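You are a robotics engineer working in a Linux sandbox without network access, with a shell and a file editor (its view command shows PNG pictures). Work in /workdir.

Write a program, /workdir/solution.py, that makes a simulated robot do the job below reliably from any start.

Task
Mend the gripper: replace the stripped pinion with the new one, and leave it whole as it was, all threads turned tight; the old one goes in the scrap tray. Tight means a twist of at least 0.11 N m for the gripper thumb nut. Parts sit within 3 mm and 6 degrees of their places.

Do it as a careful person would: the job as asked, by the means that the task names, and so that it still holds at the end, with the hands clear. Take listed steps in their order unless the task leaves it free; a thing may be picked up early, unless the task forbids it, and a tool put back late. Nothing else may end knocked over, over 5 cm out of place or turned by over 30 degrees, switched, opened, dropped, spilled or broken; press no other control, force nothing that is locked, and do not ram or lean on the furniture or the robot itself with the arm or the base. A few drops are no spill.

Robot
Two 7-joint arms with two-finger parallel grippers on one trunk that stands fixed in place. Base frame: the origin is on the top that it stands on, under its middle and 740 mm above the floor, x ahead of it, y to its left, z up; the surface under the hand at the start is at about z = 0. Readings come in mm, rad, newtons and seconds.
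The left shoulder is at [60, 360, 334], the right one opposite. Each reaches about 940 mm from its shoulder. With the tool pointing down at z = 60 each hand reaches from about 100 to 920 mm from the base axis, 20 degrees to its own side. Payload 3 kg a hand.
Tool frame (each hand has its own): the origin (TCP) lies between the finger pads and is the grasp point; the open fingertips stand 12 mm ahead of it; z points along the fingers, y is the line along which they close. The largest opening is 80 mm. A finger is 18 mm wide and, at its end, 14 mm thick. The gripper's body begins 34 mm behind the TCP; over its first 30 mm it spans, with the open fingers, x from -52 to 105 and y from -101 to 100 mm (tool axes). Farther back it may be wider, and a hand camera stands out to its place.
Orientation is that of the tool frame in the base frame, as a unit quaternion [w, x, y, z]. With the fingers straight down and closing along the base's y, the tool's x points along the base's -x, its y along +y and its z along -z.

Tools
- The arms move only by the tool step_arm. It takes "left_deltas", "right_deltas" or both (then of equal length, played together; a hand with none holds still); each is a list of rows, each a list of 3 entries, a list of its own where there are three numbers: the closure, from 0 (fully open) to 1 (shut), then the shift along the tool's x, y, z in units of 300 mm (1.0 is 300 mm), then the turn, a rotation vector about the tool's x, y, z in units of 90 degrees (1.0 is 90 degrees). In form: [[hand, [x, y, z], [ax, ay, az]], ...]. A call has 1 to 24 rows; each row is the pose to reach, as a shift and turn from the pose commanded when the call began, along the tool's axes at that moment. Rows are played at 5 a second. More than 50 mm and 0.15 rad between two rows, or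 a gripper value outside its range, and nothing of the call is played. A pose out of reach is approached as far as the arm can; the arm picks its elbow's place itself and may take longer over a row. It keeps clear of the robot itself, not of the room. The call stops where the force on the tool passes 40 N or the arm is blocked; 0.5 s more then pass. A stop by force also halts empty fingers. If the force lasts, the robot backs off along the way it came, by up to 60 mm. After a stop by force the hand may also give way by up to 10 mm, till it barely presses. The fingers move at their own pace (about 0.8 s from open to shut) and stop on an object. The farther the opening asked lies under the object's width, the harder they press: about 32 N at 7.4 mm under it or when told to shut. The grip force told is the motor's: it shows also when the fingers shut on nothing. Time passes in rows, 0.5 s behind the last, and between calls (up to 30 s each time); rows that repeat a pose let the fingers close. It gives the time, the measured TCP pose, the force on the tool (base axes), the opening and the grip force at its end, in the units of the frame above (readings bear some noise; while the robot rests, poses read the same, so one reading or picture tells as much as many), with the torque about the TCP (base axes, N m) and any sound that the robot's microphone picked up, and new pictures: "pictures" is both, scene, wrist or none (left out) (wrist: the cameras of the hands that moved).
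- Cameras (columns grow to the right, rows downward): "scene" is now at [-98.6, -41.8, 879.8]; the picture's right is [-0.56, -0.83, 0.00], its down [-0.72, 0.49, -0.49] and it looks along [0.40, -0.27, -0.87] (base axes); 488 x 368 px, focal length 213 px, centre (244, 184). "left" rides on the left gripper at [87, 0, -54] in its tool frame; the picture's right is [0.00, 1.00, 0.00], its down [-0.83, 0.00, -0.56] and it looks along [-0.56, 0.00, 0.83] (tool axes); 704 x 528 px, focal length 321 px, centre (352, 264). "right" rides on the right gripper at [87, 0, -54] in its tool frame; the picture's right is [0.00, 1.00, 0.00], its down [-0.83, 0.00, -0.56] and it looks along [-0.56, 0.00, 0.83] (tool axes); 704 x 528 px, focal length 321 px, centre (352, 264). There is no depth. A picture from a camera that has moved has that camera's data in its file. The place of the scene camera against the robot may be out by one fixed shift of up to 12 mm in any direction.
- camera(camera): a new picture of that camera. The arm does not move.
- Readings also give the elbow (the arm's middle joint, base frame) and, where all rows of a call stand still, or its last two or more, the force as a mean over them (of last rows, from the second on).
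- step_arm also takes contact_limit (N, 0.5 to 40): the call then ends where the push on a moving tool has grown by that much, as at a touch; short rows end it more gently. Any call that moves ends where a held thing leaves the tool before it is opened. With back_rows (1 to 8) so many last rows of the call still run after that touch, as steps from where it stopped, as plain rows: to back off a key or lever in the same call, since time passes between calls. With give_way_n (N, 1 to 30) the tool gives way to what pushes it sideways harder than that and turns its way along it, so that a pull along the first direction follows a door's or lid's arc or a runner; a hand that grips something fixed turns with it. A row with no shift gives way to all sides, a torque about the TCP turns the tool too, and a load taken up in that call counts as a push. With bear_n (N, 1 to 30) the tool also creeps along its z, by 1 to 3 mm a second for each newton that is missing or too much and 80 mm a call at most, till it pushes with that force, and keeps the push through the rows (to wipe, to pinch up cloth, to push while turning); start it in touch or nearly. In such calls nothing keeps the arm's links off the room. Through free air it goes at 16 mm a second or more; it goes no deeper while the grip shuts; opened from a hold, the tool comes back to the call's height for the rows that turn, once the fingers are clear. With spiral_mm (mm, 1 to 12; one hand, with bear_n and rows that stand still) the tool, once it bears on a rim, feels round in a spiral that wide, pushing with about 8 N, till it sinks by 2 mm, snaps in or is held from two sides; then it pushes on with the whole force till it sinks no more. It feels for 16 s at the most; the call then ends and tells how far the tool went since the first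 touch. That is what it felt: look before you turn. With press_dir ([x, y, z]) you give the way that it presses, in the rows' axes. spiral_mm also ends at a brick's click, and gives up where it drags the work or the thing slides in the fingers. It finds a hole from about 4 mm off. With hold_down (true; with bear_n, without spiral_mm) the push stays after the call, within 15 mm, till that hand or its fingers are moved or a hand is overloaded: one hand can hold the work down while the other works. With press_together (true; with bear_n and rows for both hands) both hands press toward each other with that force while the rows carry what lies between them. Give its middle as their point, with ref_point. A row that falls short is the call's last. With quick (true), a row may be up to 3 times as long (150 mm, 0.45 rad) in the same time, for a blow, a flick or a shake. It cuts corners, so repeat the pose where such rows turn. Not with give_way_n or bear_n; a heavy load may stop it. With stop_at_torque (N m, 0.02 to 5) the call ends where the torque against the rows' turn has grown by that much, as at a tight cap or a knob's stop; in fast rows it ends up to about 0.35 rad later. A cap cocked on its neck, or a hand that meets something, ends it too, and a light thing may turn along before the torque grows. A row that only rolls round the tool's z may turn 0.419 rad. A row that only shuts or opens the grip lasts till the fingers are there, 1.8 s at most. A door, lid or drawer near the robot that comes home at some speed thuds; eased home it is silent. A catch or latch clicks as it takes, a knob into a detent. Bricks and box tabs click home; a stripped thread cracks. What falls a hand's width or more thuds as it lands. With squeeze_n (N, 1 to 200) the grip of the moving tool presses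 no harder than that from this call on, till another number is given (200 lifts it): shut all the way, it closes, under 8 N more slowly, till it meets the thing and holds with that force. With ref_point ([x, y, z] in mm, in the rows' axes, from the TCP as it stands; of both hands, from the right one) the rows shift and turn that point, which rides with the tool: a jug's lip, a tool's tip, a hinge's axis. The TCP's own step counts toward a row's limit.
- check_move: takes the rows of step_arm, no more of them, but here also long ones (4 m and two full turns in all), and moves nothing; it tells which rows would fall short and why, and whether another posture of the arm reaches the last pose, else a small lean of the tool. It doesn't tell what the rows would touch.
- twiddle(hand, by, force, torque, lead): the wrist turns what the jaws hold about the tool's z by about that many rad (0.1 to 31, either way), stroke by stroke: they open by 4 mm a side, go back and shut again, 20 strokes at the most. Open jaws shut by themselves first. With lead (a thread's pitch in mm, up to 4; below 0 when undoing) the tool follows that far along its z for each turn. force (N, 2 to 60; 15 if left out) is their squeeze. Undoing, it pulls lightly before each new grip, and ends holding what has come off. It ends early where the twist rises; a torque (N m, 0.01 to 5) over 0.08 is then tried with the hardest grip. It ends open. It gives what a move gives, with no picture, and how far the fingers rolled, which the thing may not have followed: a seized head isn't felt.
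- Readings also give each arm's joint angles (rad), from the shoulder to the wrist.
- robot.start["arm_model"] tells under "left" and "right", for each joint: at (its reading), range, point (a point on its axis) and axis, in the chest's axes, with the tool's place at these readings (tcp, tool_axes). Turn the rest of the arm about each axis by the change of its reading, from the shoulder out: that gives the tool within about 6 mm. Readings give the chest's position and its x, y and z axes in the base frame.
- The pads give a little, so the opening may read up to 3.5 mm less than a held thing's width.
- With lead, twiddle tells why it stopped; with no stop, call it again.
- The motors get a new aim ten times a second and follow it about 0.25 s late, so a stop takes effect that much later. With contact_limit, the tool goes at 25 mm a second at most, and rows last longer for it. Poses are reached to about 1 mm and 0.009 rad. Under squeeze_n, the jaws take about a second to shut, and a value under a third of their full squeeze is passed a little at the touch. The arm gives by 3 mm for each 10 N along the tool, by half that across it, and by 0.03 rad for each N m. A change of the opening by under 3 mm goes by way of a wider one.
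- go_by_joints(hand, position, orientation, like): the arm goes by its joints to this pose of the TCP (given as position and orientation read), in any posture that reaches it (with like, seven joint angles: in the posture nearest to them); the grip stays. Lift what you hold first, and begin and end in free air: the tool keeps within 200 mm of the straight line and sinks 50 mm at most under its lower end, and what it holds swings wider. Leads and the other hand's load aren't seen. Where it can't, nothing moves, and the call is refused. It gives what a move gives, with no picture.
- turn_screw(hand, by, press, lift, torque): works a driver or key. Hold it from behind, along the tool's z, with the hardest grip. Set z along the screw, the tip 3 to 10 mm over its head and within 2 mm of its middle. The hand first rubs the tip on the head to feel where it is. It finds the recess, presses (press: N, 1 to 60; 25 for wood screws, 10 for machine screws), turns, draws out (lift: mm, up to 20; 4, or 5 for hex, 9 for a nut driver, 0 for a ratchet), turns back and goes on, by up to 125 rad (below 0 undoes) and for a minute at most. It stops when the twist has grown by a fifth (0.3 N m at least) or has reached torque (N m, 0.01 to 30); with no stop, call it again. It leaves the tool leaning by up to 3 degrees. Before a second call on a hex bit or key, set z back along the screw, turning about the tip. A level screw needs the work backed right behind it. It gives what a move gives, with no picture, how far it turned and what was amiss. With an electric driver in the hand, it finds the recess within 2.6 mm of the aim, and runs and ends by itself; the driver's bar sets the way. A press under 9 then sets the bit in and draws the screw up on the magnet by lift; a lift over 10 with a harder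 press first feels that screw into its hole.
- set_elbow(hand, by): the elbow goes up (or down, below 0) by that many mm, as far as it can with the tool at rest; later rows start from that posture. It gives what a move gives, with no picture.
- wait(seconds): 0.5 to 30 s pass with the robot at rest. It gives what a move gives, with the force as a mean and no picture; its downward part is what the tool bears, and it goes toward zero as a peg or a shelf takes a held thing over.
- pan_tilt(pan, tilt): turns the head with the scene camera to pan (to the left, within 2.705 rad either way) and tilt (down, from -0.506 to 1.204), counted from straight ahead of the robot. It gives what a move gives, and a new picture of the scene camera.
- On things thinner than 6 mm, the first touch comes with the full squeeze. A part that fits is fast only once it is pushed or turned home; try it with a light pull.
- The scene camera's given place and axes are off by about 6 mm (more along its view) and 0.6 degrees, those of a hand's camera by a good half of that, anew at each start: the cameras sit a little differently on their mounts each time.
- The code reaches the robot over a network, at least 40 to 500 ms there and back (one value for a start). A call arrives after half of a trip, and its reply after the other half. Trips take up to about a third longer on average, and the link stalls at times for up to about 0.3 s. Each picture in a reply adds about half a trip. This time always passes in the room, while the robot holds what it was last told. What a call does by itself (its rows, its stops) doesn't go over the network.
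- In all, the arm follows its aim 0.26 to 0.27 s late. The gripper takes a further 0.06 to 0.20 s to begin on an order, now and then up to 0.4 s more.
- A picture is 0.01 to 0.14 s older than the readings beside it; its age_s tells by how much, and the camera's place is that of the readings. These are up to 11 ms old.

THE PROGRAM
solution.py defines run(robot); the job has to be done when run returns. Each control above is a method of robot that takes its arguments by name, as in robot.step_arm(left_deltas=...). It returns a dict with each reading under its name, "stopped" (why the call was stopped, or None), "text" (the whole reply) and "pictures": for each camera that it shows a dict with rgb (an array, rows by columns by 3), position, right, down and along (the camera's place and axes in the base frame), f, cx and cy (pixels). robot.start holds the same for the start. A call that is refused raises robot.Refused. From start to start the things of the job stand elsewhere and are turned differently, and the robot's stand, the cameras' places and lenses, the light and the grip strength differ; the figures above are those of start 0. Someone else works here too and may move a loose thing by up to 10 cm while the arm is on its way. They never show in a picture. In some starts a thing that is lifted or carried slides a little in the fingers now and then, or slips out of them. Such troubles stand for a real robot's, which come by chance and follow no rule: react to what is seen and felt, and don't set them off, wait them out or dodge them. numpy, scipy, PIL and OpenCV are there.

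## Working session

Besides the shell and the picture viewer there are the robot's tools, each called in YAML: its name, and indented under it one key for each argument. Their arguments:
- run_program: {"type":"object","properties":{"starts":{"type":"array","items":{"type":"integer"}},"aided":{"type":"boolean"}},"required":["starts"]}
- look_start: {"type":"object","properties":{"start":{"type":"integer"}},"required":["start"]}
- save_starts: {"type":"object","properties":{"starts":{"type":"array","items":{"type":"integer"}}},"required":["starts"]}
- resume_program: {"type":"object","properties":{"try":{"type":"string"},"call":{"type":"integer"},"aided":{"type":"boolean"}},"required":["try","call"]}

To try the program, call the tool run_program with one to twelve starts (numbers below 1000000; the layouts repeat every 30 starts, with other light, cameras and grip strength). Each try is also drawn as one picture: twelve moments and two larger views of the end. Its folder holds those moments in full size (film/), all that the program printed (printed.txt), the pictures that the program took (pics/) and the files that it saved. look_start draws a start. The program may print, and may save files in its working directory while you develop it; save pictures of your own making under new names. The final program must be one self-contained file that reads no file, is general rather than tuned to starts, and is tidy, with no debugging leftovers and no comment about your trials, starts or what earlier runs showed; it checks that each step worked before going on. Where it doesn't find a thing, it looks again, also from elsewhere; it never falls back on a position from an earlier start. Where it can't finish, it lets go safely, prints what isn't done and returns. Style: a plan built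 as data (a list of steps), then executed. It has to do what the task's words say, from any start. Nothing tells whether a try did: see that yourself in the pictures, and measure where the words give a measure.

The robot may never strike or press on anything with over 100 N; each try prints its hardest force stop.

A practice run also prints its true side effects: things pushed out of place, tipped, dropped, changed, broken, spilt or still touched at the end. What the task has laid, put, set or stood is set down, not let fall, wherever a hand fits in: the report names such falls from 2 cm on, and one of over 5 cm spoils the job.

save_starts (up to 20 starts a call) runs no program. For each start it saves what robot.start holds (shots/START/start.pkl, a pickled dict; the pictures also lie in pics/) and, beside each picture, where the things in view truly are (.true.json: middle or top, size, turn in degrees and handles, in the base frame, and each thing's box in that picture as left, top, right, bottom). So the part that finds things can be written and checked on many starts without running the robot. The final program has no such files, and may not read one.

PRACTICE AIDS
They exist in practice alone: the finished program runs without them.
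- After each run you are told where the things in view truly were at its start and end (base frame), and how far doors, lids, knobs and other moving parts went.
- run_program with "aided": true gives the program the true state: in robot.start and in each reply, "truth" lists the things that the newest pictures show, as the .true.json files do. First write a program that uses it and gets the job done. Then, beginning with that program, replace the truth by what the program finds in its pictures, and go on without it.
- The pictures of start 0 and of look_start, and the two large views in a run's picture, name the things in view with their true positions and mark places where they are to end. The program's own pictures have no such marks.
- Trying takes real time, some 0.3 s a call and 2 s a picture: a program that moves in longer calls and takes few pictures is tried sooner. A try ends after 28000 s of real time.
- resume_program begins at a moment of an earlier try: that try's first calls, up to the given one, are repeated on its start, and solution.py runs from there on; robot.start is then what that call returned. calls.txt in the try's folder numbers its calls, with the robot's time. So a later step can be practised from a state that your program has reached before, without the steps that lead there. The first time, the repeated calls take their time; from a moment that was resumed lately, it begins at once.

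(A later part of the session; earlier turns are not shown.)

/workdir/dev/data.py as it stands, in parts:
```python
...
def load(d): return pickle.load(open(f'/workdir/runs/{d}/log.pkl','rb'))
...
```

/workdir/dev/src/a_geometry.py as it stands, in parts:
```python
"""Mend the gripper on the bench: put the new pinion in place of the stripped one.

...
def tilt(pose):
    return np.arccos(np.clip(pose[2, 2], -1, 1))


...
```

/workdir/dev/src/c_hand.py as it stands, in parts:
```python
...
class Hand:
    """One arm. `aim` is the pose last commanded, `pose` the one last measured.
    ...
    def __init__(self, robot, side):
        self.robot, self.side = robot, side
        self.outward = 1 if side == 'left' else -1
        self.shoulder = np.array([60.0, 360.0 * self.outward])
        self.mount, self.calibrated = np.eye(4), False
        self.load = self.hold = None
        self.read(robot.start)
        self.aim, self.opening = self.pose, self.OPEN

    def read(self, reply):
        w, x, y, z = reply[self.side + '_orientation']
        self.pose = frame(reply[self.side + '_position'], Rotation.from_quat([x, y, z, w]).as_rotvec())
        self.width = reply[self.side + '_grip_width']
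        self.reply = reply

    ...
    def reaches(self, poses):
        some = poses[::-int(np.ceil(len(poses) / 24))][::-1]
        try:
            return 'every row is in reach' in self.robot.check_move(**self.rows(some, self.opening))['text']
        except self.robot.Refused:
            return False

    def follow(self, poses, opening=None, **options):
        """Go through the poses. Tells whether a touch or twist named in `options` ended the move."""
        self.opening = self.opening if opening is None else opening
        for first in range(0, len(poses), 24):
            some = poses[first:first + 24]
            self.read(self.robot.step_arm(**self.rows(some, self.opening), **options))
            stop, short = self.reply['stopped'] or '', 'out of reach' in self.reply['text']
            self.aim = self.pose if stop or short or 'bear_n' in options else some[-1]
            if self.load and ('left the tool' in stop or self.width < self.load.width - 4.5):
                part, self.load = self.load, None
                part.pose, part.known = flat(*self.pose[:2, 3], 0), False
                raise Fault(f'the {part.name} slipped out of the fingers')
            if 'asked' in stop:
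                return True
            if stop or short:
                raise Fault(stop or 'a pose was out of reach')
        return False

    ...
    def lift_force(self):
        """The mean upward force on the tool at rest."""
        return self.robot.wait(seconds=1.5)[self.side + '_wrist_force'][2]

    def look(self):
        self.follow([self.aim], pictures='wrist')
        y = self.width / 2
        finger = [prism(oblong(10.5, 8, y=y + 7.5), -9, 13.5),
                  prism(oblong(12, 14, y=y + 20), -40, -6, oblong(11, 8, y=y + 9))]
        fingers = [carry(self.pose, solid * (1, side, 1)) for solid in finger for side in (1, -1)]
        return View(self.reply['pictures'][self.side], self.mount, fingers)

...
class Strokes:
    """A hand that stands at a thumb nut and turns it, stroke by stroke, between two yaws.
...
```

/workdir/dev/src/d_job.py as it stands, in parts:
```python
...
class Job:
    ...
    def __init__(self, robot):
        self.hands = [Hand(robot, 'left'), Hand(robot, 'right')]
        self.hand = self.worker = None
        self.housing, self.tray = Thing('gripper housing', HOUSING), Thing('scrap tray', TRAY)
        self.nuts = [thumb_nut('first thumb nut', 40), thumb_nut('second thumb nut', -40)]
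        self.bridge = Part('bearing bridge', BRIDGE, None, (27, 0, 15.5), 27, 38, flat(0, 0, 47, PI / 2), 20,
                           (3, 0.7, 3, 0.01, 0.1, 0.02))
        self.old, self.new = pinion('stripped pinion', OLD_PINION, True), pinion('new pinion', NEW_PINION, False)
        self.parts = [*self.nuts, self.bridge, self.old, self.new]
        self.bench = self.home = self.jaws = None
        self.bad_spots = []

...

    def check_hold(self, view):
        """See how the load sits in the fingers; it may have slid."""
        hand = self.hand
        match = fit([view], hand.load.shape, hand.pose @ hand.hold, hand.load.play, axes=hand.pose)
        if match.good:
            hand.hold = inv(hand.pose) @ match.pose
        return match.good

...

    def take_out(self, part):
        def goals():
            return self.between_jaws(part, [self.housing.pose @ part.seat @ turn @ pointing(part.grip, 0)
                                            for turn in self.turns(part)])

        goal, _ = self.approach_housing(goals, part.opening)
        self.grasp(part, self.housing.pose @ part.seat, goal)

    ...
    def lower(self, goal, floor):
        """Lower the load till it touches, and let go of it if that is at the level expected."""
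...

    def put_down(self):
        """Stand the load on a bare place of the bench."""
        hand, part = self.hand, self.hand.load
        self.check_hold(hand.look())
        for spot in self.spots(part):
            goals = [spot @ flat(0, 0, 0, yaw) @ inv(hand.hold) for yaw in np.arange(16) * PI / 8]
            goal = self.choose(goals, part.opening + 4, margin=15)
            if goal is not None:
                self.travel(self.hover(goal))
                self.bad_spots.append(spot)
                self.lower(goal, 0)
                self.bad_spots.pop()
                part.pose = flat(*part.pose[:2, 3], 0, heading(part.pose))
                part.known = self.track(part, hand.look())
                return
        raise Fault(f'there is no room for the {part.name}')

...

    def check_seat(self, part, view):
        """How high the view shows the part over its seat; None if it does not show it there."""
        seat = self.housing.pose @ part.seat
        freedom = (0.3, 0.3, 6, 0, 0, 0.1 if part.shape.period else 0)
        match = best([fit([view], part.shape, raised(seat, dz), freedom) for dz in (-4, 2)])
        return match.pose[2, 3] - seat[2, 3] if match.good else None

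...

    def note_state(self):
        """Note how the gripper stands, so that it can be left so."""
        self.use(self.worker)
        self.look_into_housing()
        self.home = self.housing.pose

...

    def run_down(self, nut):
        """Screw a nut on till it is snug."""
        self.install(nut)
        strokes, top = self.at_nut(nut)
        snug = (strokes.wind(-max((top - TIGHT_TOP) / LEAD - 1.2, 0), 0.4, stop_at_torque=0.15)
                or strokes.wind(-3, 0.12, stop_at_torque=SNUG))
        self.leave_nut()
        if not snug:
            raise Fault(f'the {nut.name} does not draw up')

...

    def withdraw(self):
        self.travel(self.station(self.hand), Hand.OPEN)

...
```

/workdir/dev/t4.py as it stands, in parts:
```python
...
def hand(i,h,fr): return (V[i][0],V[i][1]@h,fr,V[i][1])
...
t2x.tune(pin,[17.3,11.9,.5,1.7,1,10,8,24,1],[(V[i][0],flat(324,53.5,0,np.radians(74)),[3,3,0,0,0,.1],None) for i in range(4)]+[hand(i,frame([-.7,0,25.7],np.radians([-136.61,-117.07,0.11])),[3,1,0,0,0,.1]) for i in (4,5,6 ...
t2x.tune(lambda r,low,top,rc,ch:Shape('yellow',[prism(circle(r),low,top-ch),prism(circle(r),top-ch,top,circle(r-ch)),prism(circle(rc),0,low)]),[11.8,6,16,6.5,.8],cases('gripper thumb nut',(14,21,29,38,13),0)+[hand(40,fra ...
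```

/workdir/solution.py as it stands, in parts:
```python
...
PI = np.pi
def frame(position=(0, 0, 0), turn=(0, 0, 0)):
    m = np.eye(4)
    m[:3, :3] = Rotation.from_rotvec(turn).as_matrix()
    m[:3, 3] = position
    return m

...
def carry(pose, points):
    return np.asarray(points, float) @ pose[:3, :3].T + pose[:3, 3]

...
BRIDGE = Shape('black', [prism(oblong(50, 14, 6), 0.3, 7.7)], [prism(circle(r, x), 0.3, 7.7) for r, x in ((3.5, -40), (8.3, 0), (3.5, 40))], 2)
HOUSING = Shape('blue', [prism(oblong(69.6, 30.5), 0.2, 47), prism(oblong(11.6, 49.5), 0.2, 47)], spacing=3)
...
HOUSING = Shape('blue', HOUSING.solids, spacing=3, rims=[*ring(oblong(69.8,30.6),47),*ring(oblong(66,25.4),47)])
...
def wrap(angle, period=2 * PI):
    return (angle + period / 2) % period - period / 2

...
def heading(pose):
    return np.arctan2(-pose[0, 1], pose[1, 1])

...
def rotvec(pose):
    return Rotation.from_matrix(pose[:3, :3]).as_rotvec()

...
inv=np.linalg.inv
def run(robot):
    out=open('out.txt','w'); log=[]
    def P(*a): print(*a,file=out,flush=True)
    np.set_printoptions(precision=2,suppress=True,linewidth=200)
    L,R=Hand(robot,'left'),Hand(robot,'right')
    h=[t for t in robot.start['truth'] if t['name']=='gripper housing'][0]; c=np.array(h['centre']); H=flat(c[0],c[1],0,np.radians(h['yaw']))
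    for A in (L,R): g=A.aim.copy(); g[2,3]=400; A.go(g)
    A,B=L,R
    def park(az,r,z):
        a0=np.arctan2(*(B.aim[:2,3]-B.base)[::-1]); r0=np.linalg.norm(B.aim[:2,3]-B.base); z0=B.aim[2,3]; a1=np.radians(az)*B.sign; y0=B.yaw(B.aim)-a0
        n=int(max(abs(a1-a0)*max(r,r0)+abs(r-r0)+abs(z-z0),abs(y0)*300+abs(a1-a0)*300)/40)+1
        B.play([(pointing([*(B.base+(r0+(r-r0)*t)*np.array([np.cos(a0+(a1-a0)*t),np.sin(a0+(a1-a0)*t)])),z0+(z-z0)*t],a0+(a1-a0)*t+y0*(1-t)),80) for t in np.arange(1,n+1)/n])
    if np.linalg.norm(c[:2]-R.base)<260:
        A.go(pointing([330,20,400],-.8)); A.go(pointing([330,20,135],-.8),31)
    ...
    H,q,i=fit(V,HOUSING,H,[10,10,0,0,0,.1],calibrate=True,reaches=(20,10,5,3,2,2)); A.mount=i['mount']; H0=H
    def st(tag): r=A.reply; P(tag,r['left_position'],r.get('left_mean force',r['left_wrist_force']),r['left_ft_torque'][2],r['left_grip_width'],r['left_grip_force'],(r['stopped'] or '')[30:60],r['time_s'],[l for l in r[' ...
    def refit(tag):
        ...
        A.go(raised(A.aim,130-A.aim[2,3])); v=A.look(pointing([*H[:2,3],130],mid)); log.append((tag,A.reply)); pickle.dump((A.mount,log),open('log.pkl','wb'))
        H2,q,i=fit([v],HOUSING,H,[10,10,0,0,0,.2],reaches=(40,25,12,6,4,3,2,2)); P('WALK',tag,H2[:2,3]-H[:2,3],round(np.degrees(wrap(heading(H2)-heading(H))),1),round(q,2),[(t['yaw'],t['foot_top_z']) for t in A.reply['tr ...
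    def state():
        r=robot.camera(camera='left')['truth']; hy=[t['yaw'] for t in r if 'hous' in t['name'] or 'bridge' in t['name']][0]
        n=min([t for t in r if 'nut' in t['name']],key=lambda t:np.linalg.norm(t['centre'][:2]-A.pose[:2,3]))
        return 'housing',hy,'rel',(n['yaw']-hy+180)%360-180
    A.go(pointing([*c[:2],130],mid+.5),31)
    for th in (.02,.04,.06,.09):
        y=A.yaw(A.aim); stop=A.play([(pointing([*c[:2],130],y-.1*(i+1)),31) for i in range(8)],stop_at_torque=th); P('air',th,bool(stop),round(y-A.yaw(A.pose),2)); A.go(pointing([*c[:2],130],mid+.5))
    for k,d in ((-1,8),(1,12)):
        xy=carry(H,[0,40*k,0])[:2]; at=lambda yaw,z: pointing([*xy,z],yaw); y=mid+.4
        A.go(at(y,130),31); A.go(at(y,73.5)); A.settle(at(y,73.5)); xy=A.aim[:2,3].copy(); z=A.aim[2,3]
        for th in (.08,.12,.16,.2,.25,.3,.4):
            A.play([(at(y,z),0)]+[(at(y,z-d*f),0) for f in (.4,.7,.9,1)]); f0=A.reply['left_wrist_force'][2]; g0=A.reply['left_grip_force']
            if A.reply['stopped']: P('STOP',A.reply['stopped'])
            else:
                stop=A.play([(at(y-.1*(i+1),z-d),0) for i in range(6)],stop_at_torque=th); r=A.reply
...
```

```bash
cd /workdir/dev; python3 - <<'E'
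p='src/c_hand.py'; s=open(p).read()
s=s.replace("""        return self.robot.wait(seconds=1.5)[self.side + '_wrist_force'][2]
""","""        self.follow([self.aim] * 8)
        return self.reply[self.side + '_mean force'][2]
""")
open(p,'w').write(s)
E
cat > dbg.py <<'E'


# ======== development tracing
import pickle, traceback, functools
np.set_printoptions(precision=1, suppress=True, linewidth=220)
_out = None; _depth = 0; _now = dict(t=0, truth=[], q=0, n=0, calls=0); _looks = []; _job = None
def P(*a):
    global _out
    _out = _out or open('out.txt', 'w')
    print('%6.1f c%-4d' % (_now['t'], _now['calls']), ' ' * _depth, *a, file=_out, flush=True)
_NAMES = {'gripper housing': 'gripper housing', 'scrap tray': 'scrap tray', 'first thumb nut': 'gripper thumb nut', 'second thumb nut': 'gripper thumb nut',
          'bearing bridge': 'bearing bridge', 'stripped pinion': 'stripped pinion', 'new pinion': 'pinion'}
def _ps(p): return '(%.1f %.1f %.1f y%.1f t%.0f)' % (*p[:3, 3], np.degrees(heading(p)), np.degrees(min(tilt(p), PI - tilt(p)) if p[2, 2] < -.5 else tilt(p)))
def _err(thing, pose=None):
    pose = thing.pose if pose is None else pose
    c = carry(pose, (0, 0, 33 if thing.shape is HOUSING else thing.shape.height / 2))
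    ts = [t for t in _now['truth'] if t['name'] == _NAMES[thing.name]]
    if not ts: return 'notruth'
    t = min(ts, key=lambda t: norm(c - t['centre']))
    dy = np.degrees(wrap(heading(pose) - np.radians(t['yaw'] + (90 if thing.shape is BRIDGE else 0)), thing.shape.period)) if thing.shape.period else 0
    return 'err%s y%.0f T%d' % (c - t['centre'], dy, t['tilt'])
def _s(a):
    if isinstance(a, Thing): return a.name
    if isinstance(a, Hand): return a.side
    if isinstance(a, np.ndarray): return _ps(a) if a.shape == (4, 4) else str(a)
    if isinstance(a, (float, np.floating)): return '%.2f' % a
    if isinstance(a, (int, str, bool, np.bool_, type(None))): return str(a)
    if isinstance(a, tuple): return ','.join(map(_s, a))
    return '.'
def _trace(cls, name, before=True, after=None):
    f = getattr(cls, name)
    @functools.wraps(f)
    def g(self, *a, **k):
        global _depth
        head = name + ' ' + ' '.join(map(_s, a))
        if before: P(head)
        _depth += 1
        try: r = f(self, *a, **k)
        finally: _depth -= 1
        if after: P(('' if before else head) + ' ->', _s(r), after(self, *a))
        return r
    setattr(cls, name, g)
_fit = fit
def fit(*a, **k):
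    m = _fit(*a, **k); _now['q'] = m.quality; return m
_best = best
def best(ms):
    m = _best(ms); _now['q'] = m.quality; return m
_look = Hand.look
def _look2(self):
    v = _look(self); _now['truth'] = self.reply.get('truth', []); _now['n'] += 1
    p = self.reply['pictures'][self.side]
    _looks.append(dict(n=_now['n'], t=_now['t'], side=self.side, pose=self.pose, width=self.width, mount=self.mount, truth=_now['truth'], load=self.load and self.load.name, hold=self.hold,
                       housing=_job.housing.pose, parts={q.name: q.pose for q in _job.parts}, pic={**p, 'rgb': cv2.imencode('.png', p['rgb'])[1]}))
    with open('looks.pkl', 'ab') as f: pickle.dump(_looks[-1], f)
    return v
Hand.look = _look2
_q = lambda: 'q%.2f #%d' % (_now['q'], _now['n'])
def _jaws(s):
    return 'jaws' + str([round(float((inv(s.housing.pose) @ np.r_[t['centre'], 1])[0]), 1) for t in _now['truth'] if 'jaw' in t['name']])
for _n in ('remove', 'scrap', 'install', 'run_down', 'tighten', 'inspect', 'withdraw', 'recover', 'find', 'fetch', 'put_down', 'put_in', 'take_out', 'pick_up', 'unscrew', 'note_state'):
    if hasattr(Job, _n): _trace(Job, _n)
_trace(Job, 'survey', after=lambda s: ' '.join(t.name[-6:] + _ps(t.pose) for t in (s.housing, s.tray, s.new)) + ' worker ' + s.worker.side)
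_trace(Job, 'calibrate', after=lambda s: '%s %s %s %s %s' % (s.hand.side, _q(), s.hand.mount[:3, 3], np.degrees(rotvec(s.hand.mount)), _err(s.housing)))
_trace(Job, 'track', False, lambda s, t, v: '%s %s %s %s' % (_q(), _ps(t.pose), _err(t), _jaws(s) if t is s.housing else ''))
_trace(Job, 'examine', False, lambda s, t: '%s %s %s' % (_q(), _ps(t.pose), _err(t)))
_trace(Job, 'check_hold', False, lambda s, v: '%s hold%s %s' % (_q(), s.hand.hold[:3, 3], _err(s.hand.load, s.hand.pose @ s.hand.hold)))
_trace(Job, 'check_seat', False, lambda s, p, v: '%s %s' % (_q(), _err(p, s.housing.pose @ p.seat)))
_trace(Job, 'lift', False, lambda s, p, pose: 'w%.1f f%.0f hold%s tool%s' % (s.hand.width, s.hand.reply[s.hand.side + '_grip_force'], s.hand.hold[:3, 3], _ps(s.hand.aim)))
_trace(Job, 'let_go', False, lambda s: '')
_trace(Job, 'at_nut', False, lambda s, n: '')
_trace(Strokes, 'is_free', False, lambda s: '')
_lf = Hand.lift_force
def _lf2(self):
    f = _lf(self); P('Fz', f, 'z', self.pose[2, 3]); return f
Hand.lift_force = _lf2
_sinit = Strokes.__init__
def _sinit2(self, hand, nut, low, high, *a):
    _sinit(self, hand, nut, low, high, *a); P('span %.1f..%.1f' % (low, high), 'z', hand.pose[2, 3])
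Strokes.__init__ = _sinit2
class _Robot:
    def __init__(self, robot): self.robot = robot; self.start = robot.start; self.Refused = robot.Refused
    def check_move(self, **k):
        _now['calls'] += 1
        r = self.robot.check_move(**k)
        if 'every row is in reach' not in r['text']: P('   x', r['text'][:130].replace('\n', ' '))
        return r
    def step_arm(self, **k):
        _now['calls'] += 1
        r = self.robot.step_arm(**k); _now['t'] = r['time_s']; side = 'left' if 'left_deltas' in k else 'right'
        o = {a: b for a, b in k.items() if 'deltas' not in a and a != 'pictures'}
        snd = [l for l in r['text'].split('\n') if 'sound' in l.lower() or 'heard' in l.lower()]
        if r['stopped'] or snd or 'bear_n' in o or o.get('stop_at_torque', 0) > .15 or 'out of reach' in r['text']:
            w, x, y, z = r[side + '_orientation']
            P('   !', o, (r['stopped'] or '')[11:62], r[side + '_position'], 'yaw %.2f' % heading(frame(turn=Rotation.from_quat([x, y, z, w]).as_rotvec())), 'F', r[side + '_wrist_force'], 'w', r[side + '_grip_width'], *snd)
        return r
def attempt(robot, title, action, *arguments):
    try:
        action(*arguments)
    except (Fault, robot.Refused) as fault:
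        print(f'Could not {title}: {str(fault)[:100]}'); P('FAULT', title, fault); return False
    except Exception:
        P(traceback.format_exc()); raise
    return True
_jinit = Job.__init__
def _jinit2(self, robot):
    global _job
    _jinit(self, robot); _job = self
Job.__init__ = _jinit2
_run = run
def run(robot):
    _run(_Robot(robot)); P('END', 'drift', _ps(inv(_job.home) @ _job.housing.pose) if _job.home is not None else '')
E
cat > b.sh <<'E'
#!/bin/bash
# b.sh: clean build; b.sh dbg.py [more]: with tracing
cd /workdir/dev; cat src/*.py "$@" > ../solution.py; cd ..; python3 -c "import solution" && wc -l solution.py
E
./b.sh dbg.py; python3 -m pyflakes ../solution.py 2>&1 | head; df -h /workdir | tail -1
```

```text
1297 solution.py
python3.13: No module named pyflakes
/dev/vda        252G  2.2G   80G   3% /
```

run_program:
  starts: [2,13,16,0]
  aided: true

```text
start 2: the program ran to its end; ended at 1030 s after 676 calls; force stops 0; side effects: none; picture: runs/014_start2/film.png
truly, at the start (base frame, mm): gripper housing middle [309.0, -117.0, 33.0], turned -106.0 degrees; gripper jaw middle [297.0, -128.0, 65.0], turned -106.0 degrees; gripper jaw middle [320.0, -107.0, 65.0], turned 74.0 degrees; pinion middle [324.0, 54.0, 12.0], turned 74.0 degrees; bearing bridge middle [309.0, -117.0, 51.0], turned -106.0 degrees; gripper thumb nut middle [270.0, -106.0, 63.0], turned -106.0 degrees; gripper thumb nut middle [347.0, -128.0, 63.0], turned -106.0 degrees; stripped pinion middle [309.0, -117.0, 48.0], turned -106.0 degrees; grip scrap tray top [146.0, -136.0, 4.0], turned -8.0 degrees; gripper leaflet middle [553.0, -140.0, 133.0], turned -92.0 degrees; pinion board middle [344.0, 151.0, 7.0], turned -100.0 degrees
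truly, at the end (base frame, mm): gripper housing middle [312.0, -114.0, 33.0], turned -106.0 degrees; gripper jaw middle [301.0, -123.0, 65.0], turned -106.0 degrees; gripper jaw middle [323.0, -104.0, 65.0], turned 74.0 degrees; pinion middle [312.0, -114.0, 48.0], turned 71.0 degrees; bearing bridge middle [312.0, -114.0, 51.0], turned -106.0 degrees; gripper thumb nut middle [274.0, -103.0, 63.0], turned -93.0 degrees; gripper thumb nut middle [351.0, -125.0, 63.0], turned 121.0 degrees; stripped pinion middle [127.0, -139.0, 16.0], turned -98.0 degrees; grip scrap tray top [146.0, -136.0, 4.0], turned -8.0 degrees; pinion board middle [344.0, 151.0, 7.0], turned -100.0 degrees
Could not put on the bearing bridge: the bearing bridge does not go onto its seat
The gripper is mended, and the stripped pinion is in the scrap tray.

start 13: the program ran to its end; ended at 892 s after 702 calls; force stops 1, the hardest at 40 N; side effects: none; picture: runs/014_start13/film.png
truly, at the start (base frame, mm): gripper housing middle [123.0, 126.0, 33.0], turned -146.0 degrees; gripper jaw middle [107.0, 125.0, 65.0], turned -146.0 degrees; gripper jaw middle [139.0, 127.0, 65.0], turned 34.0 degrees; pinion middle [414.0, 248.0, 12.0], turned 130.0 degrees; bearing bridge middle [123.0, 126.0, 51.0], turned -146.0 degrees; grip scrap tray top [362.0, 102.0, 4.0], turned -78.0 degrees; gripper leaflet middle [591.0, 205.0, 133.0], turned -95.0 degrees; scrap tray middle [362.0, 102.0, 12.0], turned -78.0 degrees; pinion board middle [362.0, 426.0, 7.0], turned -59.0 degrees
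truly, at the end (base frame, mm): gripper housing middle [126.0, 128.0, 33.0], turned -147.0 degrees; gripper jaw middle [112.0, 128.0, 65.0], turned -148.0 degrees; gripper jaw middle [140.0, 127.0, 65.0], turned 32.0 degrees; pinion middle [126.0, 128.0, 48.0], turned 117.0 degrees; bearing bridge middle [126.0, 128.0, 51.0], turned -148.0 degrees; gripper thumb nut middle [105.0, 162.0, 63.0], turned 93.0 degrees; gripper thumb nut middle [218.0, 16.0, 8.0], turned 98.0 degrees; stripped pinion middle [363.0, 102.0, 16.0], turned -141.0 degrees; grip scrap tray top [362.0, 102.0, 4.0], turned -78.0 degrees; scrap tray middle [362.0, 102.0, 12.0], turned -78.0 degrees; gripper leaflet middle [591.0, 205.0, 133.0], turned -95.0 degrees; pinion board middle [362.0, 426.0, 7.0], turned -59.0 degrees
Could not take off the second thumb nut: stopped in row 8 (right hand): the force on the tool passed its limit at 40 N (the readings are from
Could not screw on the second thumb nut: the second thumb nut does not sit right in the fingers
Could not screw on the second thumb nut: the second thumb nut does not sit right in the fingers
Could not screw on the second thumb nut: the second thumb nut does not sit right in the fingers
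Could not screw on the second thumb nut: the second thumb nut does not sit right in the fingers
Could not screw on the second thumb nut: the second thumb nut does not sit right in the fingers
Not done: screw on the second thumb nut; tighten the first thumb nut; tighten the second thumb nut; check the mended gripper; take the hands away

start 16: the program ran to its end; ended at 1201 s after 806 calls; force stops 3, the hardest at 40 N; side effects: none; picture: runs/014_start16/film.png
truly, at the start (base frame, mm): gripper housing middle [350.0, 34.0, 33.0], turned -74.0 degrees; gripper jaw middle [346.0, 19.0, 65.0], turned -74.0 degrees; gripper jaw middle [354.0, 49.0, 65.0], turned 106.0 degrees; pinion middle [404.0, 271.0, 17.0], turned 130.0 degrees; bearing bridge middle [350.0, 34.0, 51.0], turned -74.0 degrees; gripper thumb nut middle [311.0, 23.0, 63.0], turned -74.0 degrees; gripper thumb nut middle [388.0, 45.0, 63.0], turned -74.0 degrees; grip scrap tray top [292.0, -209.0, 4.0], turned -83.0 degrees; pinion board middle [348.0, 290.0, 7.0], turned -90.0 degrees; gripper leaflet middle [612.0, -17.0, 133.0], turned -88.0 degrees; scrap tray middle [292.0, -209.0, 12.0], turned -83.0 degrees
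truly, at the end (base frame, mm): gripper housing middle [341.0, 33.0, 33.0], turned -56.0 degrees; gripper jaw middle [342.0, 18.0, 65.0], turned -56.0 degrees; gripper jaw middle [341.0, 46.0, 65.0], turned 124.0 degrees; pinion middle [341.0, 33.0, 48.0], turned -152.0 degrees; bearing bridge middle [341.0, 33.0, 51.0], turned -56.0 degrees; gripper thumb nut middle [308.0, 10.0, 63.0], turned -94.0 degrees; gripper thumb nut middle [374.0, 55.0, 63.0], turned 169.0 degrees; stripped pinion middle [291.0, -193.0, 16.0], turned -62.0 degrees; grip scrap tray top [292.0, -209.0, 4.0], turned -83.0 degrees; scrap tray middle [292.0, -209.0, 12.0], turned -83.0 degrees
Could not take off the first thumb nut: stopped in row 8 (right hand): the force on the tool passed its limit at 40 N (the readings are from
Could not take off the first thumb nut: stopped in row 6 (right hand): the force on the tool passed its limit at 40 N (the readings are from
Could not take off the first thumb nut: stopped in row 5 (right hand): the force on the tool passed its limit at 40 N (the readings are from
Could not put in the new pinion: the new pinion does not go onto its seat
The gripper is mended, and the stripped pinion is in the scrap tray.

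start 0: the program ran to its end; ended at 1036 s after 675 calls; force stops 0; side effects: none; picture: runs/014_start0/film.png
truly, at the start (base frame, mm): gripper housing middle [319.0, -293.0, 33.0], turned -58.0 degrees; gripper jaw middle [319.0, -309.0, 65.0], turned -58.0 degrees; gripper jaw middle [319.0, -277.0, 65.0], turned 122.0 degrees; pinion middle [313.0, -39.0, 12.0], turned 91.0 degrees; bearing bridge middle [319.0, -293.0, 51.0], turned -58.0 degrees; gripper thumb nut middle [285.0, -314.0, 63.0], turned -58.0 degrees; gripper thumb nut middle [353.0, -272.0, 63.0], turned -58.0 degrees; stripped pinion middle [319.0, -293.0, 48.0], turned -58.0 degrees; grip scrap tray top [344.0, -510.0, 4.0], turned -80.0 degrees; gripper leaflet middle [579.0, -127.0, 133.0], turned -93.0 degrees; scrap tray middle [344.0, -510.0, 12.0], turned -80.0 degrees; pinion board middle [384.0, 56.0, 7.0], turned -117.0 degrees
truly, at the end (base frame, mm): gripper housing middle [321.0, -293.0, 33.0], turned -53.0 degrees; gripper jaw middle [322.0, -309.0, 65.0], turned -54.0 degrees; gripper jaw middle [318.0, -278.0, 65.0], turned 126.0 degrees; pinion middle [321.0, -293.0, 48.0], turned 127.0 degrees; bearing bridge middle [321.0, -293.0, 51.0], turned -53.0 degrees; gripper thumb nut middle [289.0, -317.0, 63.0], turned 113.0 degrees; gripper thumb nut middle [353.0, -269.0, 63.0], turned 175.0 degrees; pinion board middle [384.0, 56.0, 7.0], turned -117.0 degrees
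Could not note how the gripper stands: stopped in row 7 (left hand): the arm was blocked (arm near the other arm); the commanded pose is no
The gripper is mended, and the stripped pinion is in the scrap tray.
```

```bash
cd /workdir; wc -l dev/src/*.py dev/dbg.py; cut -c1-190 runs/014_start2/out.txt | grep -v "Fz\|is_free"
```

```text
  140 dev/src/a_geometry.py
  213 dev/src/b_vision.py
  178 dev/src/c_hand.py
  654 dev/src/d_job.py
  112 dev/dbg.py
 1297 total
   0.0 c0     survey 
  14.0 c10     -> None ousing(308.5 -120.2 0.0 y75.0 t0) p tray(145.8 -139.5 0.0 y165.0 t0) pinion(324.6 56.8 0.0 y15.0 t0) worker left
  14.0 c10    note_state 
  24.7 c13     calibrate 
  29.4 c16      track gripper housing . -> True q0.71 #5 (309.2 -117.5 0.0 y74.2 t0) err[ 0.2 -0.5  0. ] y0 T0 jaws[-13.4, 13.1]
  45.2 c28      -> None left q0.67 #9 [-0.2 -0.  -0.6] [ 0.  -0.  -0.1] err[-0.4 -0.3  0. ] y0 T0
  48.0 c31     track gripper housing . -> True q0.62 #10 (308.6 -117.4 0.0 y74.4 t0) err[-0.4 -0.4  0. ] y0 T0 jaws[-13.3, 13.1]
  48.0 c31    remove first thumb nut
  48.0 c31     unscrew first thumb nut
  51.5 c34       track gripper housing . -> True q0.70 #11 (308.6 -117.2 0.0 y74.3 t0) err[-0.4 -0.2  0. ] y0 T0 jaws[-13.5, 12.9]
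  51.5 c34       check_seat first thumb nut . -> -5.48 q0.89 #11 err[ 0.1 -0.4  6. ] y0 T0
  67.1 c52       span -2.7..0.5 z 72.7
  67.1 c52      at_nut first thumb nut -> .,71.52 
 205.6 c124     lift first thumb nut (270.3 -105.9 65.8 y-65.1 t0) -> None w22.7 f35 hold[-0.  0. 18.] tool(270.3 -106.3 135.0 y-64.9 t0)
 205.6 c124    put_down 
 206.6 c125     check_hold . -> True q0.90 #12 hold[ 0.  -0.1 19.6] err[-0.  -0.6  0.1] y0 T0
 214.1 c129        ! {'contact_limit': 2.5} row 6 (left hand): the force on the tool changed by [204.8, -14.5, 19.3] yaw -1.17 F [-0.9, 0.3, -0.3] w 22.7
 216.8 c131     let_go  -> None 
 217.7 c132     track first thumb nut . -> True q1.00 #13 (204.8 -14.4 0.0 y-67.2 t0) err[ 0.8 -0.4 -0. ] y0 T0 
 217.7 c132   remove second thumb nut
 217.7 c132    unscrew second thumb nut
 221.5 c135      track gripper housing . -> True q0.62 #14 (307.4 -119.4 0.0 y70.9 t0) err[ 0.4 -0.4  0. ] y1 T0 jaws[-12.8, 13.6]
 221.5 c135      check_seat second thumb nut . -> -6.03 q0.99 #14 err[0.2 0.5 6. ] y0 T0
 234.5 c152      span -2.8..0.4 z 72.9
 234.5 c152     at_nut second thumb nut -> .,71.00 
 373.5 c229     lift second thumb nut (345.2 -132.4 65.3 y-70.9 t0) -> None w22.9 f28 hold[ 0.  0. 18.] tool(346.3 -131.5 135.0 y-70.5 t0)
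 373.5 c229    put_down 
 374.5 c230     check_hold . -> True q0.82 #15 hold[-0.3  0.2 19. ] err[-0.2  0.2  0.1] y0 T0
 382.8 c234        ! {'contact_limit': 2.5} row 7 (left hand): the force on the tool changed by [250.1, 44.5, 19.3] yaw -1.18 F [0.2, 0.5, -0.1] w 22.9
 385.5 c236     let_go  -> None 
 386.4 c237     track second thumb nut . -> True q1.00 #16 (250.6 43.9 0.0 y-67.8 t0) err[ 0.6 -0.1 -0. ] y0 T0 
 386.4 c237   remove bearing bridge
 386.4 c237    take_out bearing bridge
 390.6 c240     track gripper housing . -> True q0.60 #17 (307.7 -120.9 0.0 y72.7 t0) err[-0.3  0.1  0. ] y1 T0 jaws[-13.2, 12.8]
 404.2 c250     lift bearing bridge (307.7 -120.9 47.0 y162.7 t0) -> None w27.1 f31 hold[27.1  0.  15.3] tool(333.2 -128.5 135.0 y-17.3 t0)
 404.2 c250    put_down 
 405.2 c251     check_hold . -> True q0.67 #18 hold[27.6  0.  15.8] err[ 0.7 -0.2 -0.6] y0 T0
 413.1 c255        ! {'contact_limit': 2.5} row 6 (left hand): the force on the tool changed by [382.9, -315.1, 16.4] yaw -0.02 F [0.2, 0.8, 0.1] w 27.1
 415.8 c257     let_go  -> None 
 416.7 c258     track bearing bridge . -> True q0.83 #19 (354.9 -314.8 0.0 y179.5 t0) err[-0.1  0.2 -0.1] y1 T0 
 416.7 c258   scrap stripped pinion
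 416.7 c258    take_out stripped pinion
 421.5 c261     track gripper housing . -> True q0.71 #20 (307.5 -120.3 0.0 y72.9 t0) err[ 0.5 -0.3  0. ] y-0 T0 jaws[-13.6, 13.3]
 435.2 c271     lift stripped pinion (307.5 -120.3 36.0 y72.9 t0) -> None w14.8 f31 hold[-0.4  0.  27.5] tool(308.5 -119.2 135.0 y-77.1 t0)
 439.2 c274    track scrap tray . -> True q0.69 #21 (145.5 -139.2 0.0 y172.6 t0) err[-0.5 -3.2  0. ] y1 T0 
 443.9 c276       ! {'contact_limit': 2.5} row 6 (left hand): the force on the tool changed by [126.6, -138.3, 31.6] yaw -1.17 F [-0.5, -1.1, 0.8] w 14.8
 446.6 c278    let_go  -> None 
 446.6 c278   install new pinion
 446.6 c278    fetch new pinion
 446.6 c278     pick_up new pinion
 446.6 c278      find new pinion .
 460.9 c287       examine new pinion -> True q0.82 #24 (323.9 53.8 0.0 y13.9 t0) err[-0.1 -0.2  0. ] y-0 T0
 464.7 c290      track new pinion . -> True q0.91 #25 (323.3 53.1 0.0 y14.1 t0) err[-0.7 -0.9  0. ] y0 T0 
 473.8 c297      lift new pinion (323.3 53.1 0.0 y14.1 t0) -> None w15.1 f28 hold[-0.2  0.  25.9] tool(323.8 52.1 77.3 y-135.9 t0)
 473.8 c297    put_in new pinion
 477.9 c300     track gripper housing . -> True q0.67 #26 (307.4 -120.3 0.0 y72.9 t0) err[-0.6  0.7  0. ] y-0 T0 jaws[-13.6, 13.3]
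 477.9 c300     check_hold . -> True q0.77 #26 hold[-0.3 -0.  25.5] err[-0.8 -0.3  0.2] y-0 T0
 484.3 c304        ! {'contact_limit': 3} row 9 (left hand): the force on the tool changed by [308.1, -120.1, 70.1] yaw -2.39 F [0.5, -0.3, 0.8] w 15.0
 486.2 c305        ! {'bear_n': 5}  [307.9, -119.6, 65.8] yaw -2.39 F [-0.1, -0.1, -1.0] w 15.0
 494.6 c313        ! {'contact_limit': 3} row 5 (left hand): the force on the tool changed by [308.2, -120.0, 61.8] yaw -2.39 F [0.2, 0.6, 0.1] w 15.0
 497.5 c315     let_go  -> None 
 497.5 c315   install bearing bridge
 497.5 c315    fetch bearing bridge
 497.5 c315     pick_up bearing bridge
 503.8 c318      track bearing bridge . -> True q0.86 #27 (355.3 -314.8 0.0 y179.6 t0) err[ 0.3  0.2 -0.1] y1 T0 
 517.7 c330      lift bearing bridge (355.3 -314.8 0.0 y179.6 t0) -> None w27.0 f29 hold[27.1  0.  15.2] tool(381.0 -315.9 66.1 y-0.4 t0)
 517.7 c330    put_in bearing bridge
 521.9 c333     track gripper housing . -> True q0.48 #28 (308.6 -119.3 0.0 y73.1 t0) err[-0.4 -0.3  0. ] y0 T0 jaws[-13.4, 13.4]
 521.9 c333     check_hold . -> True q0.68 #28 hold[27.3  0.1 15.5] err[-0.3  0.1 -0. ] y1 T0
 531.2 c341        ! {'contact_limit': 3} row 5 (left hand): the force on the tool changed by [334.7, -128.0, 81.0] yaw -0.29 F [0.6, 0.3, 0.3] w 27.0
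 534.5 c344        ! {'contact_limit': 3} row 3 (left hand): the force on the tool changed by [333.5, -127.6, 81.5] yaw -0.30 F [0.1, 0.3, -0.8] w 27.0
 542.6 c352        ! {'contact_limit': 3} row 3 (left hand): the force on the tool changed by [336.0, -127.9, 81.8] yaw -0.30 F [-0.8, 0.6, -0.3] w 27.0
 550.0 c359        ! {'contact_limit': 3} row 4 (left hand): the force on the tool changed by [335.9, -126.2, 81.7] yaw -0.30 F [-0.1, -0.4, -0.3] w 27.0
 558.0 c367        ! {'contact_limit': 3} row 3 (left hand): the force on the tool changed by [335.0, -128.2, 80.9] yaw -0.30 F [0.5, 0.2, -1.0] w 27.0
 561.2 c370        ! {'contact_limit': 3} row 3 (left hand): the force on the tool changed by [332.3, -127.4, 81.7] yaw -0.30 F [0.6, 0.4, 0.7] w 27.0
 566.5 c375        ! {'contact_limit': 3} row 4 (left hand): the force on the tool changed by [336.9, -128.5, 81.6] yaw -0.30 F [0.4, 0.0, -0.5] w 27.0
 568.4 c376   FAULT put on the bearing bridge the bearing bridge does not go onto its seat
 568.4 c376   recover 
 568.4 c376    put_down 
 569.4 c377     check_hold . -> True q0.69 #29 hold[27.1  0.2 15.1] err[-0.1  0.2 -0.3] y0 T0
 577.5 c381        ! {'contact_limit': 2.5} row 6 (left hand): the force on the tool changed by [383.1, -315.1, 15.6] yaw -0.00 F [-0.3, -0.7, -0.2] w 27.0
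 580.4 c383     let_go  -> None 
 581.3 c384     track bearing bridge . -> True q0.79 #30 (355.4 -314.9 0.0 y179.9 t0) err[ 0.4  0.1 -0.2] y-0 T0 
 581.3 c384   install bearing bridge
 581.3 c384    fetch bearing bridge
 581.3 c384     pick_up bearing bridge
 584.4 c387      track bearing bridge . -> True q0.81 #31 (355.4 -315.0 0.0 y179.9 t0) err[ 0.4  0.  -0.2] y-0 T0 
 597.4 c398      lift bearing bridge (355.4 -315.0 0.0 y179.9 t0) -> None w26.8 f28 hold[26.9  0.  16.1] tool(383.0 -314.9 65.5 y-0.1 t0)
 597.4 c398    put_in bearing bridge
 601.5 c401     track gripper housing . -> True q0.47 #32 (308.5 -119.5 0.0 y73.2 t0) err[0.5 0.5 0. ] y0 T0 jaws[-13.4, 13.4]
 601.5 c401     check_hold . -> True q0.70 #32 hold[26.8  0.2 16. ] err[ 0.3  0.  -0.3] y0 T0
 610.4 c407        ! {'contact_limit': 3} row 12 (left hand): the force on the tool changed b [334.4, -127.5, 62.6] yaw -0.30 F [-1.4, 0.1, -0.2] w 26.8
 613.3 c409     let_go  -> None 
 613.3 c409   run_down first thumb nut
 613.3 c409    install first thumb nut
 613.3 c409     fetch first thumb nut
 613.3 c409      pick_up first thumb nut
 616.7 c412       track first thumb nut . -> True q1.00 #33 (204.7 -14.2 0.0 y-67.2 t0) err[ 0.7 -0.2 -0. ] y0 T0 
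 628.3 c421       lift first thumb nut (204.7 -14.2 0.0 y-67.2 t0) -> None w22.7 f34 hold[ 0.2  0.  16.3] tool(205.3 -14.0 66.0 y-37.2 t0)
 628.3 c421     put_in first thumb nut
 632.1 c424      track gripper housing . -> True q0.61 #34 (308.7 -119.4 0.0 y73.2 t0) err[ 0.7 -0.4  0. ] y0 T0 jaws[-13.5, 13.2]
 632.1 c424      check_hold . -> True q0.91 #34 hold[ 0.   0.2 16.1] err[-0.4 -0.4  0.5] y0 T0
 637.1 c427         ! {'contact_limit': 3} row 7 (left hand): the force on the tool changed by [270.1, -108.4, 76.7] yaw -1.07 F [0.5, -0.3, 1.1] w 22.7
 639.8 c429      let_go  -> None 
 642.4 c432     track gripper housing . -> True q0.57 #35 (308.4 -119.5 0.0 y73.8 t0) err[0.4 0.5 0. ] y1 T0 jaws[-13.3, 13.3]
 642.4 c432     check_seat first thumb nut . -> -0.25 q0.94 #35 err[ 0.  -0.3 -0. ] y0 T0
 653.5 c447     span -2.7..0.5 z 78.2
 653.5 c447    at_nut first thumb nut -> .,76.75 
 790.6 c513       ! {'stop_at_torque': 0.09} row 2 (left hand): the torque grew by the amount as [270.2, -109.8, 73.6] yaw 0.37 F [-1.1, -0.5, 0.1] w 22.5
 794.2 c516   run_down second thumb nut
 794.2 c516    install second thumb nut
 794.2 c516     fetch second thumb nut
 794.2 c516      pick_up second thumb nut
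 799.2 c519       track second thumb nut . -> True q1.00 #36 (250.5 43.4 0.0 y-67.8 t0) err[ 0.5 -0.6 -0. ] y0 T0 
 810.1 c528       lift second thumb nut (250.5 43.4 0.0 y-67.8 t0) -> None w23.3 f31 hold[ 0.1  0.  16. ] tool(251.0 43.2 66.0 y-67.8 t0)
 810.1 c528     put_in second thumb nut
 814.5 c531      track gripper housing . -> True q0.65 #37 (310.0 -119.3 0.0 y73.8 t0) err[-0.  -0.3  0. ] y1 T0 jaws[-12.4, 13.9]
 814.5 c531      check_hold . -> True q0.79 #37 hold[ 0.   0.3 15.9] err[ 0.2 -0.4 -0.2] y0 T0
 824.2 c539         ! {'contact_limit': 3} row 7 (left hand): the force on the tool changed by [348.2, -130.2, 76.4] yaw -1.32 F [-0.5, -0.6, -0.3] w 23.3
 827.1 c541      let_go  -> None 
 829.7 c544     track gripper housing . -> True q0.64 #38 (309.6 -118.6 0.0 y74.2 t0) err[-0.4  0.4  0. ] y0 T0 jaws[-11.9, 13.0]
 829.7 c544     check_seat second thumb nut . -> -0.10 q1.00 #38 err[ 0.1  0.5 -0. ] y0 T0
 835.9 c554     span -2.8..0.4 z 79.3
 835.9 c554    at_nut second thumb nut -> .,76.90 
 963.8 c619       ! {'stop_at_torque': 0.09} row 19 (left hand): the torque grew by the amount a [349.9, -130.3, 71.9] yaw -1.73 F [-0.2, 1.7, -0.4] w 22.6
 969.0 c622   tighten first thumb nut
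 972.0 c625     track gripper housing . -> True q0.62 #39 (310.1 -116.7 0.0 y71.4 t0) err[0.1 0.3 0. ] y0 T0 jaws[-13.3, 12.7]
 972.0 c625     check_seat first thumb nut . -> -6.06 q1.00 #39 err[0.2 0.  6. ] y0 T0
 983.0 c640     span -3.3..-0.1 z 72.8
 983.0 c640    at_nut first thumb nut -> .,71.00 
 989.0 c643       ! {'stop_at_torque': 0.18} row 6 (left hand): the torque grew by the amount as [272.5, -105.1, 71.1] yaw -1.85 F [-0.6, -0.2, 1.0] w 22.7
 994.6 c646   tighten second thumb nut
 997.5 c649     track gripper housing . -> True q0.59 #40 (311.1 -114.2 0.0 y73.9 t0) err[ 0.1 -0.2  0. ] y-0 T0 jaws[-11.5, 13.1]
 997.5 c649     check_seat second thumb nut . -> -5.81 q0.99 #40 err[-0.5 -0.3  6. ] y0 T0
1010.6 c666     span -3.4..-0.2 z 73.6
1010.6 c666    at_nut second thumb nut -> .,71.19 
1015.5 c669       ! {'stop_at_torque': 0.18} row 4 (left hand): the torque grew by the amount as [351.0, -127.8, 72.8] yaw -1.81 F [0.0, 1.3, 0.7] w 22.6
1020.8 c672   inspect 
1025.5 c675    track gripper housing . -> True q0.64 #41 (312.4 -113.7 0.0 y74.1 t0) err[0.4 0.3 0. ] y0 T0 jaws[-12.1, 12.2]
1025.5 c675    check_seat first thumb nut . -> -5.92 q0.97 #41 err[-0.1  0.3  6. ] y0 T0
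1025.5 c675    check_seat second thumb nut . -> -6.13 q0.99 #41 err[-0.1  0.4  6. ] y0 T0
1025.5 c675   withdraw 
1029.6 c676   END drift (4.7 -2.7 0.0 y-0.3 t0)
```

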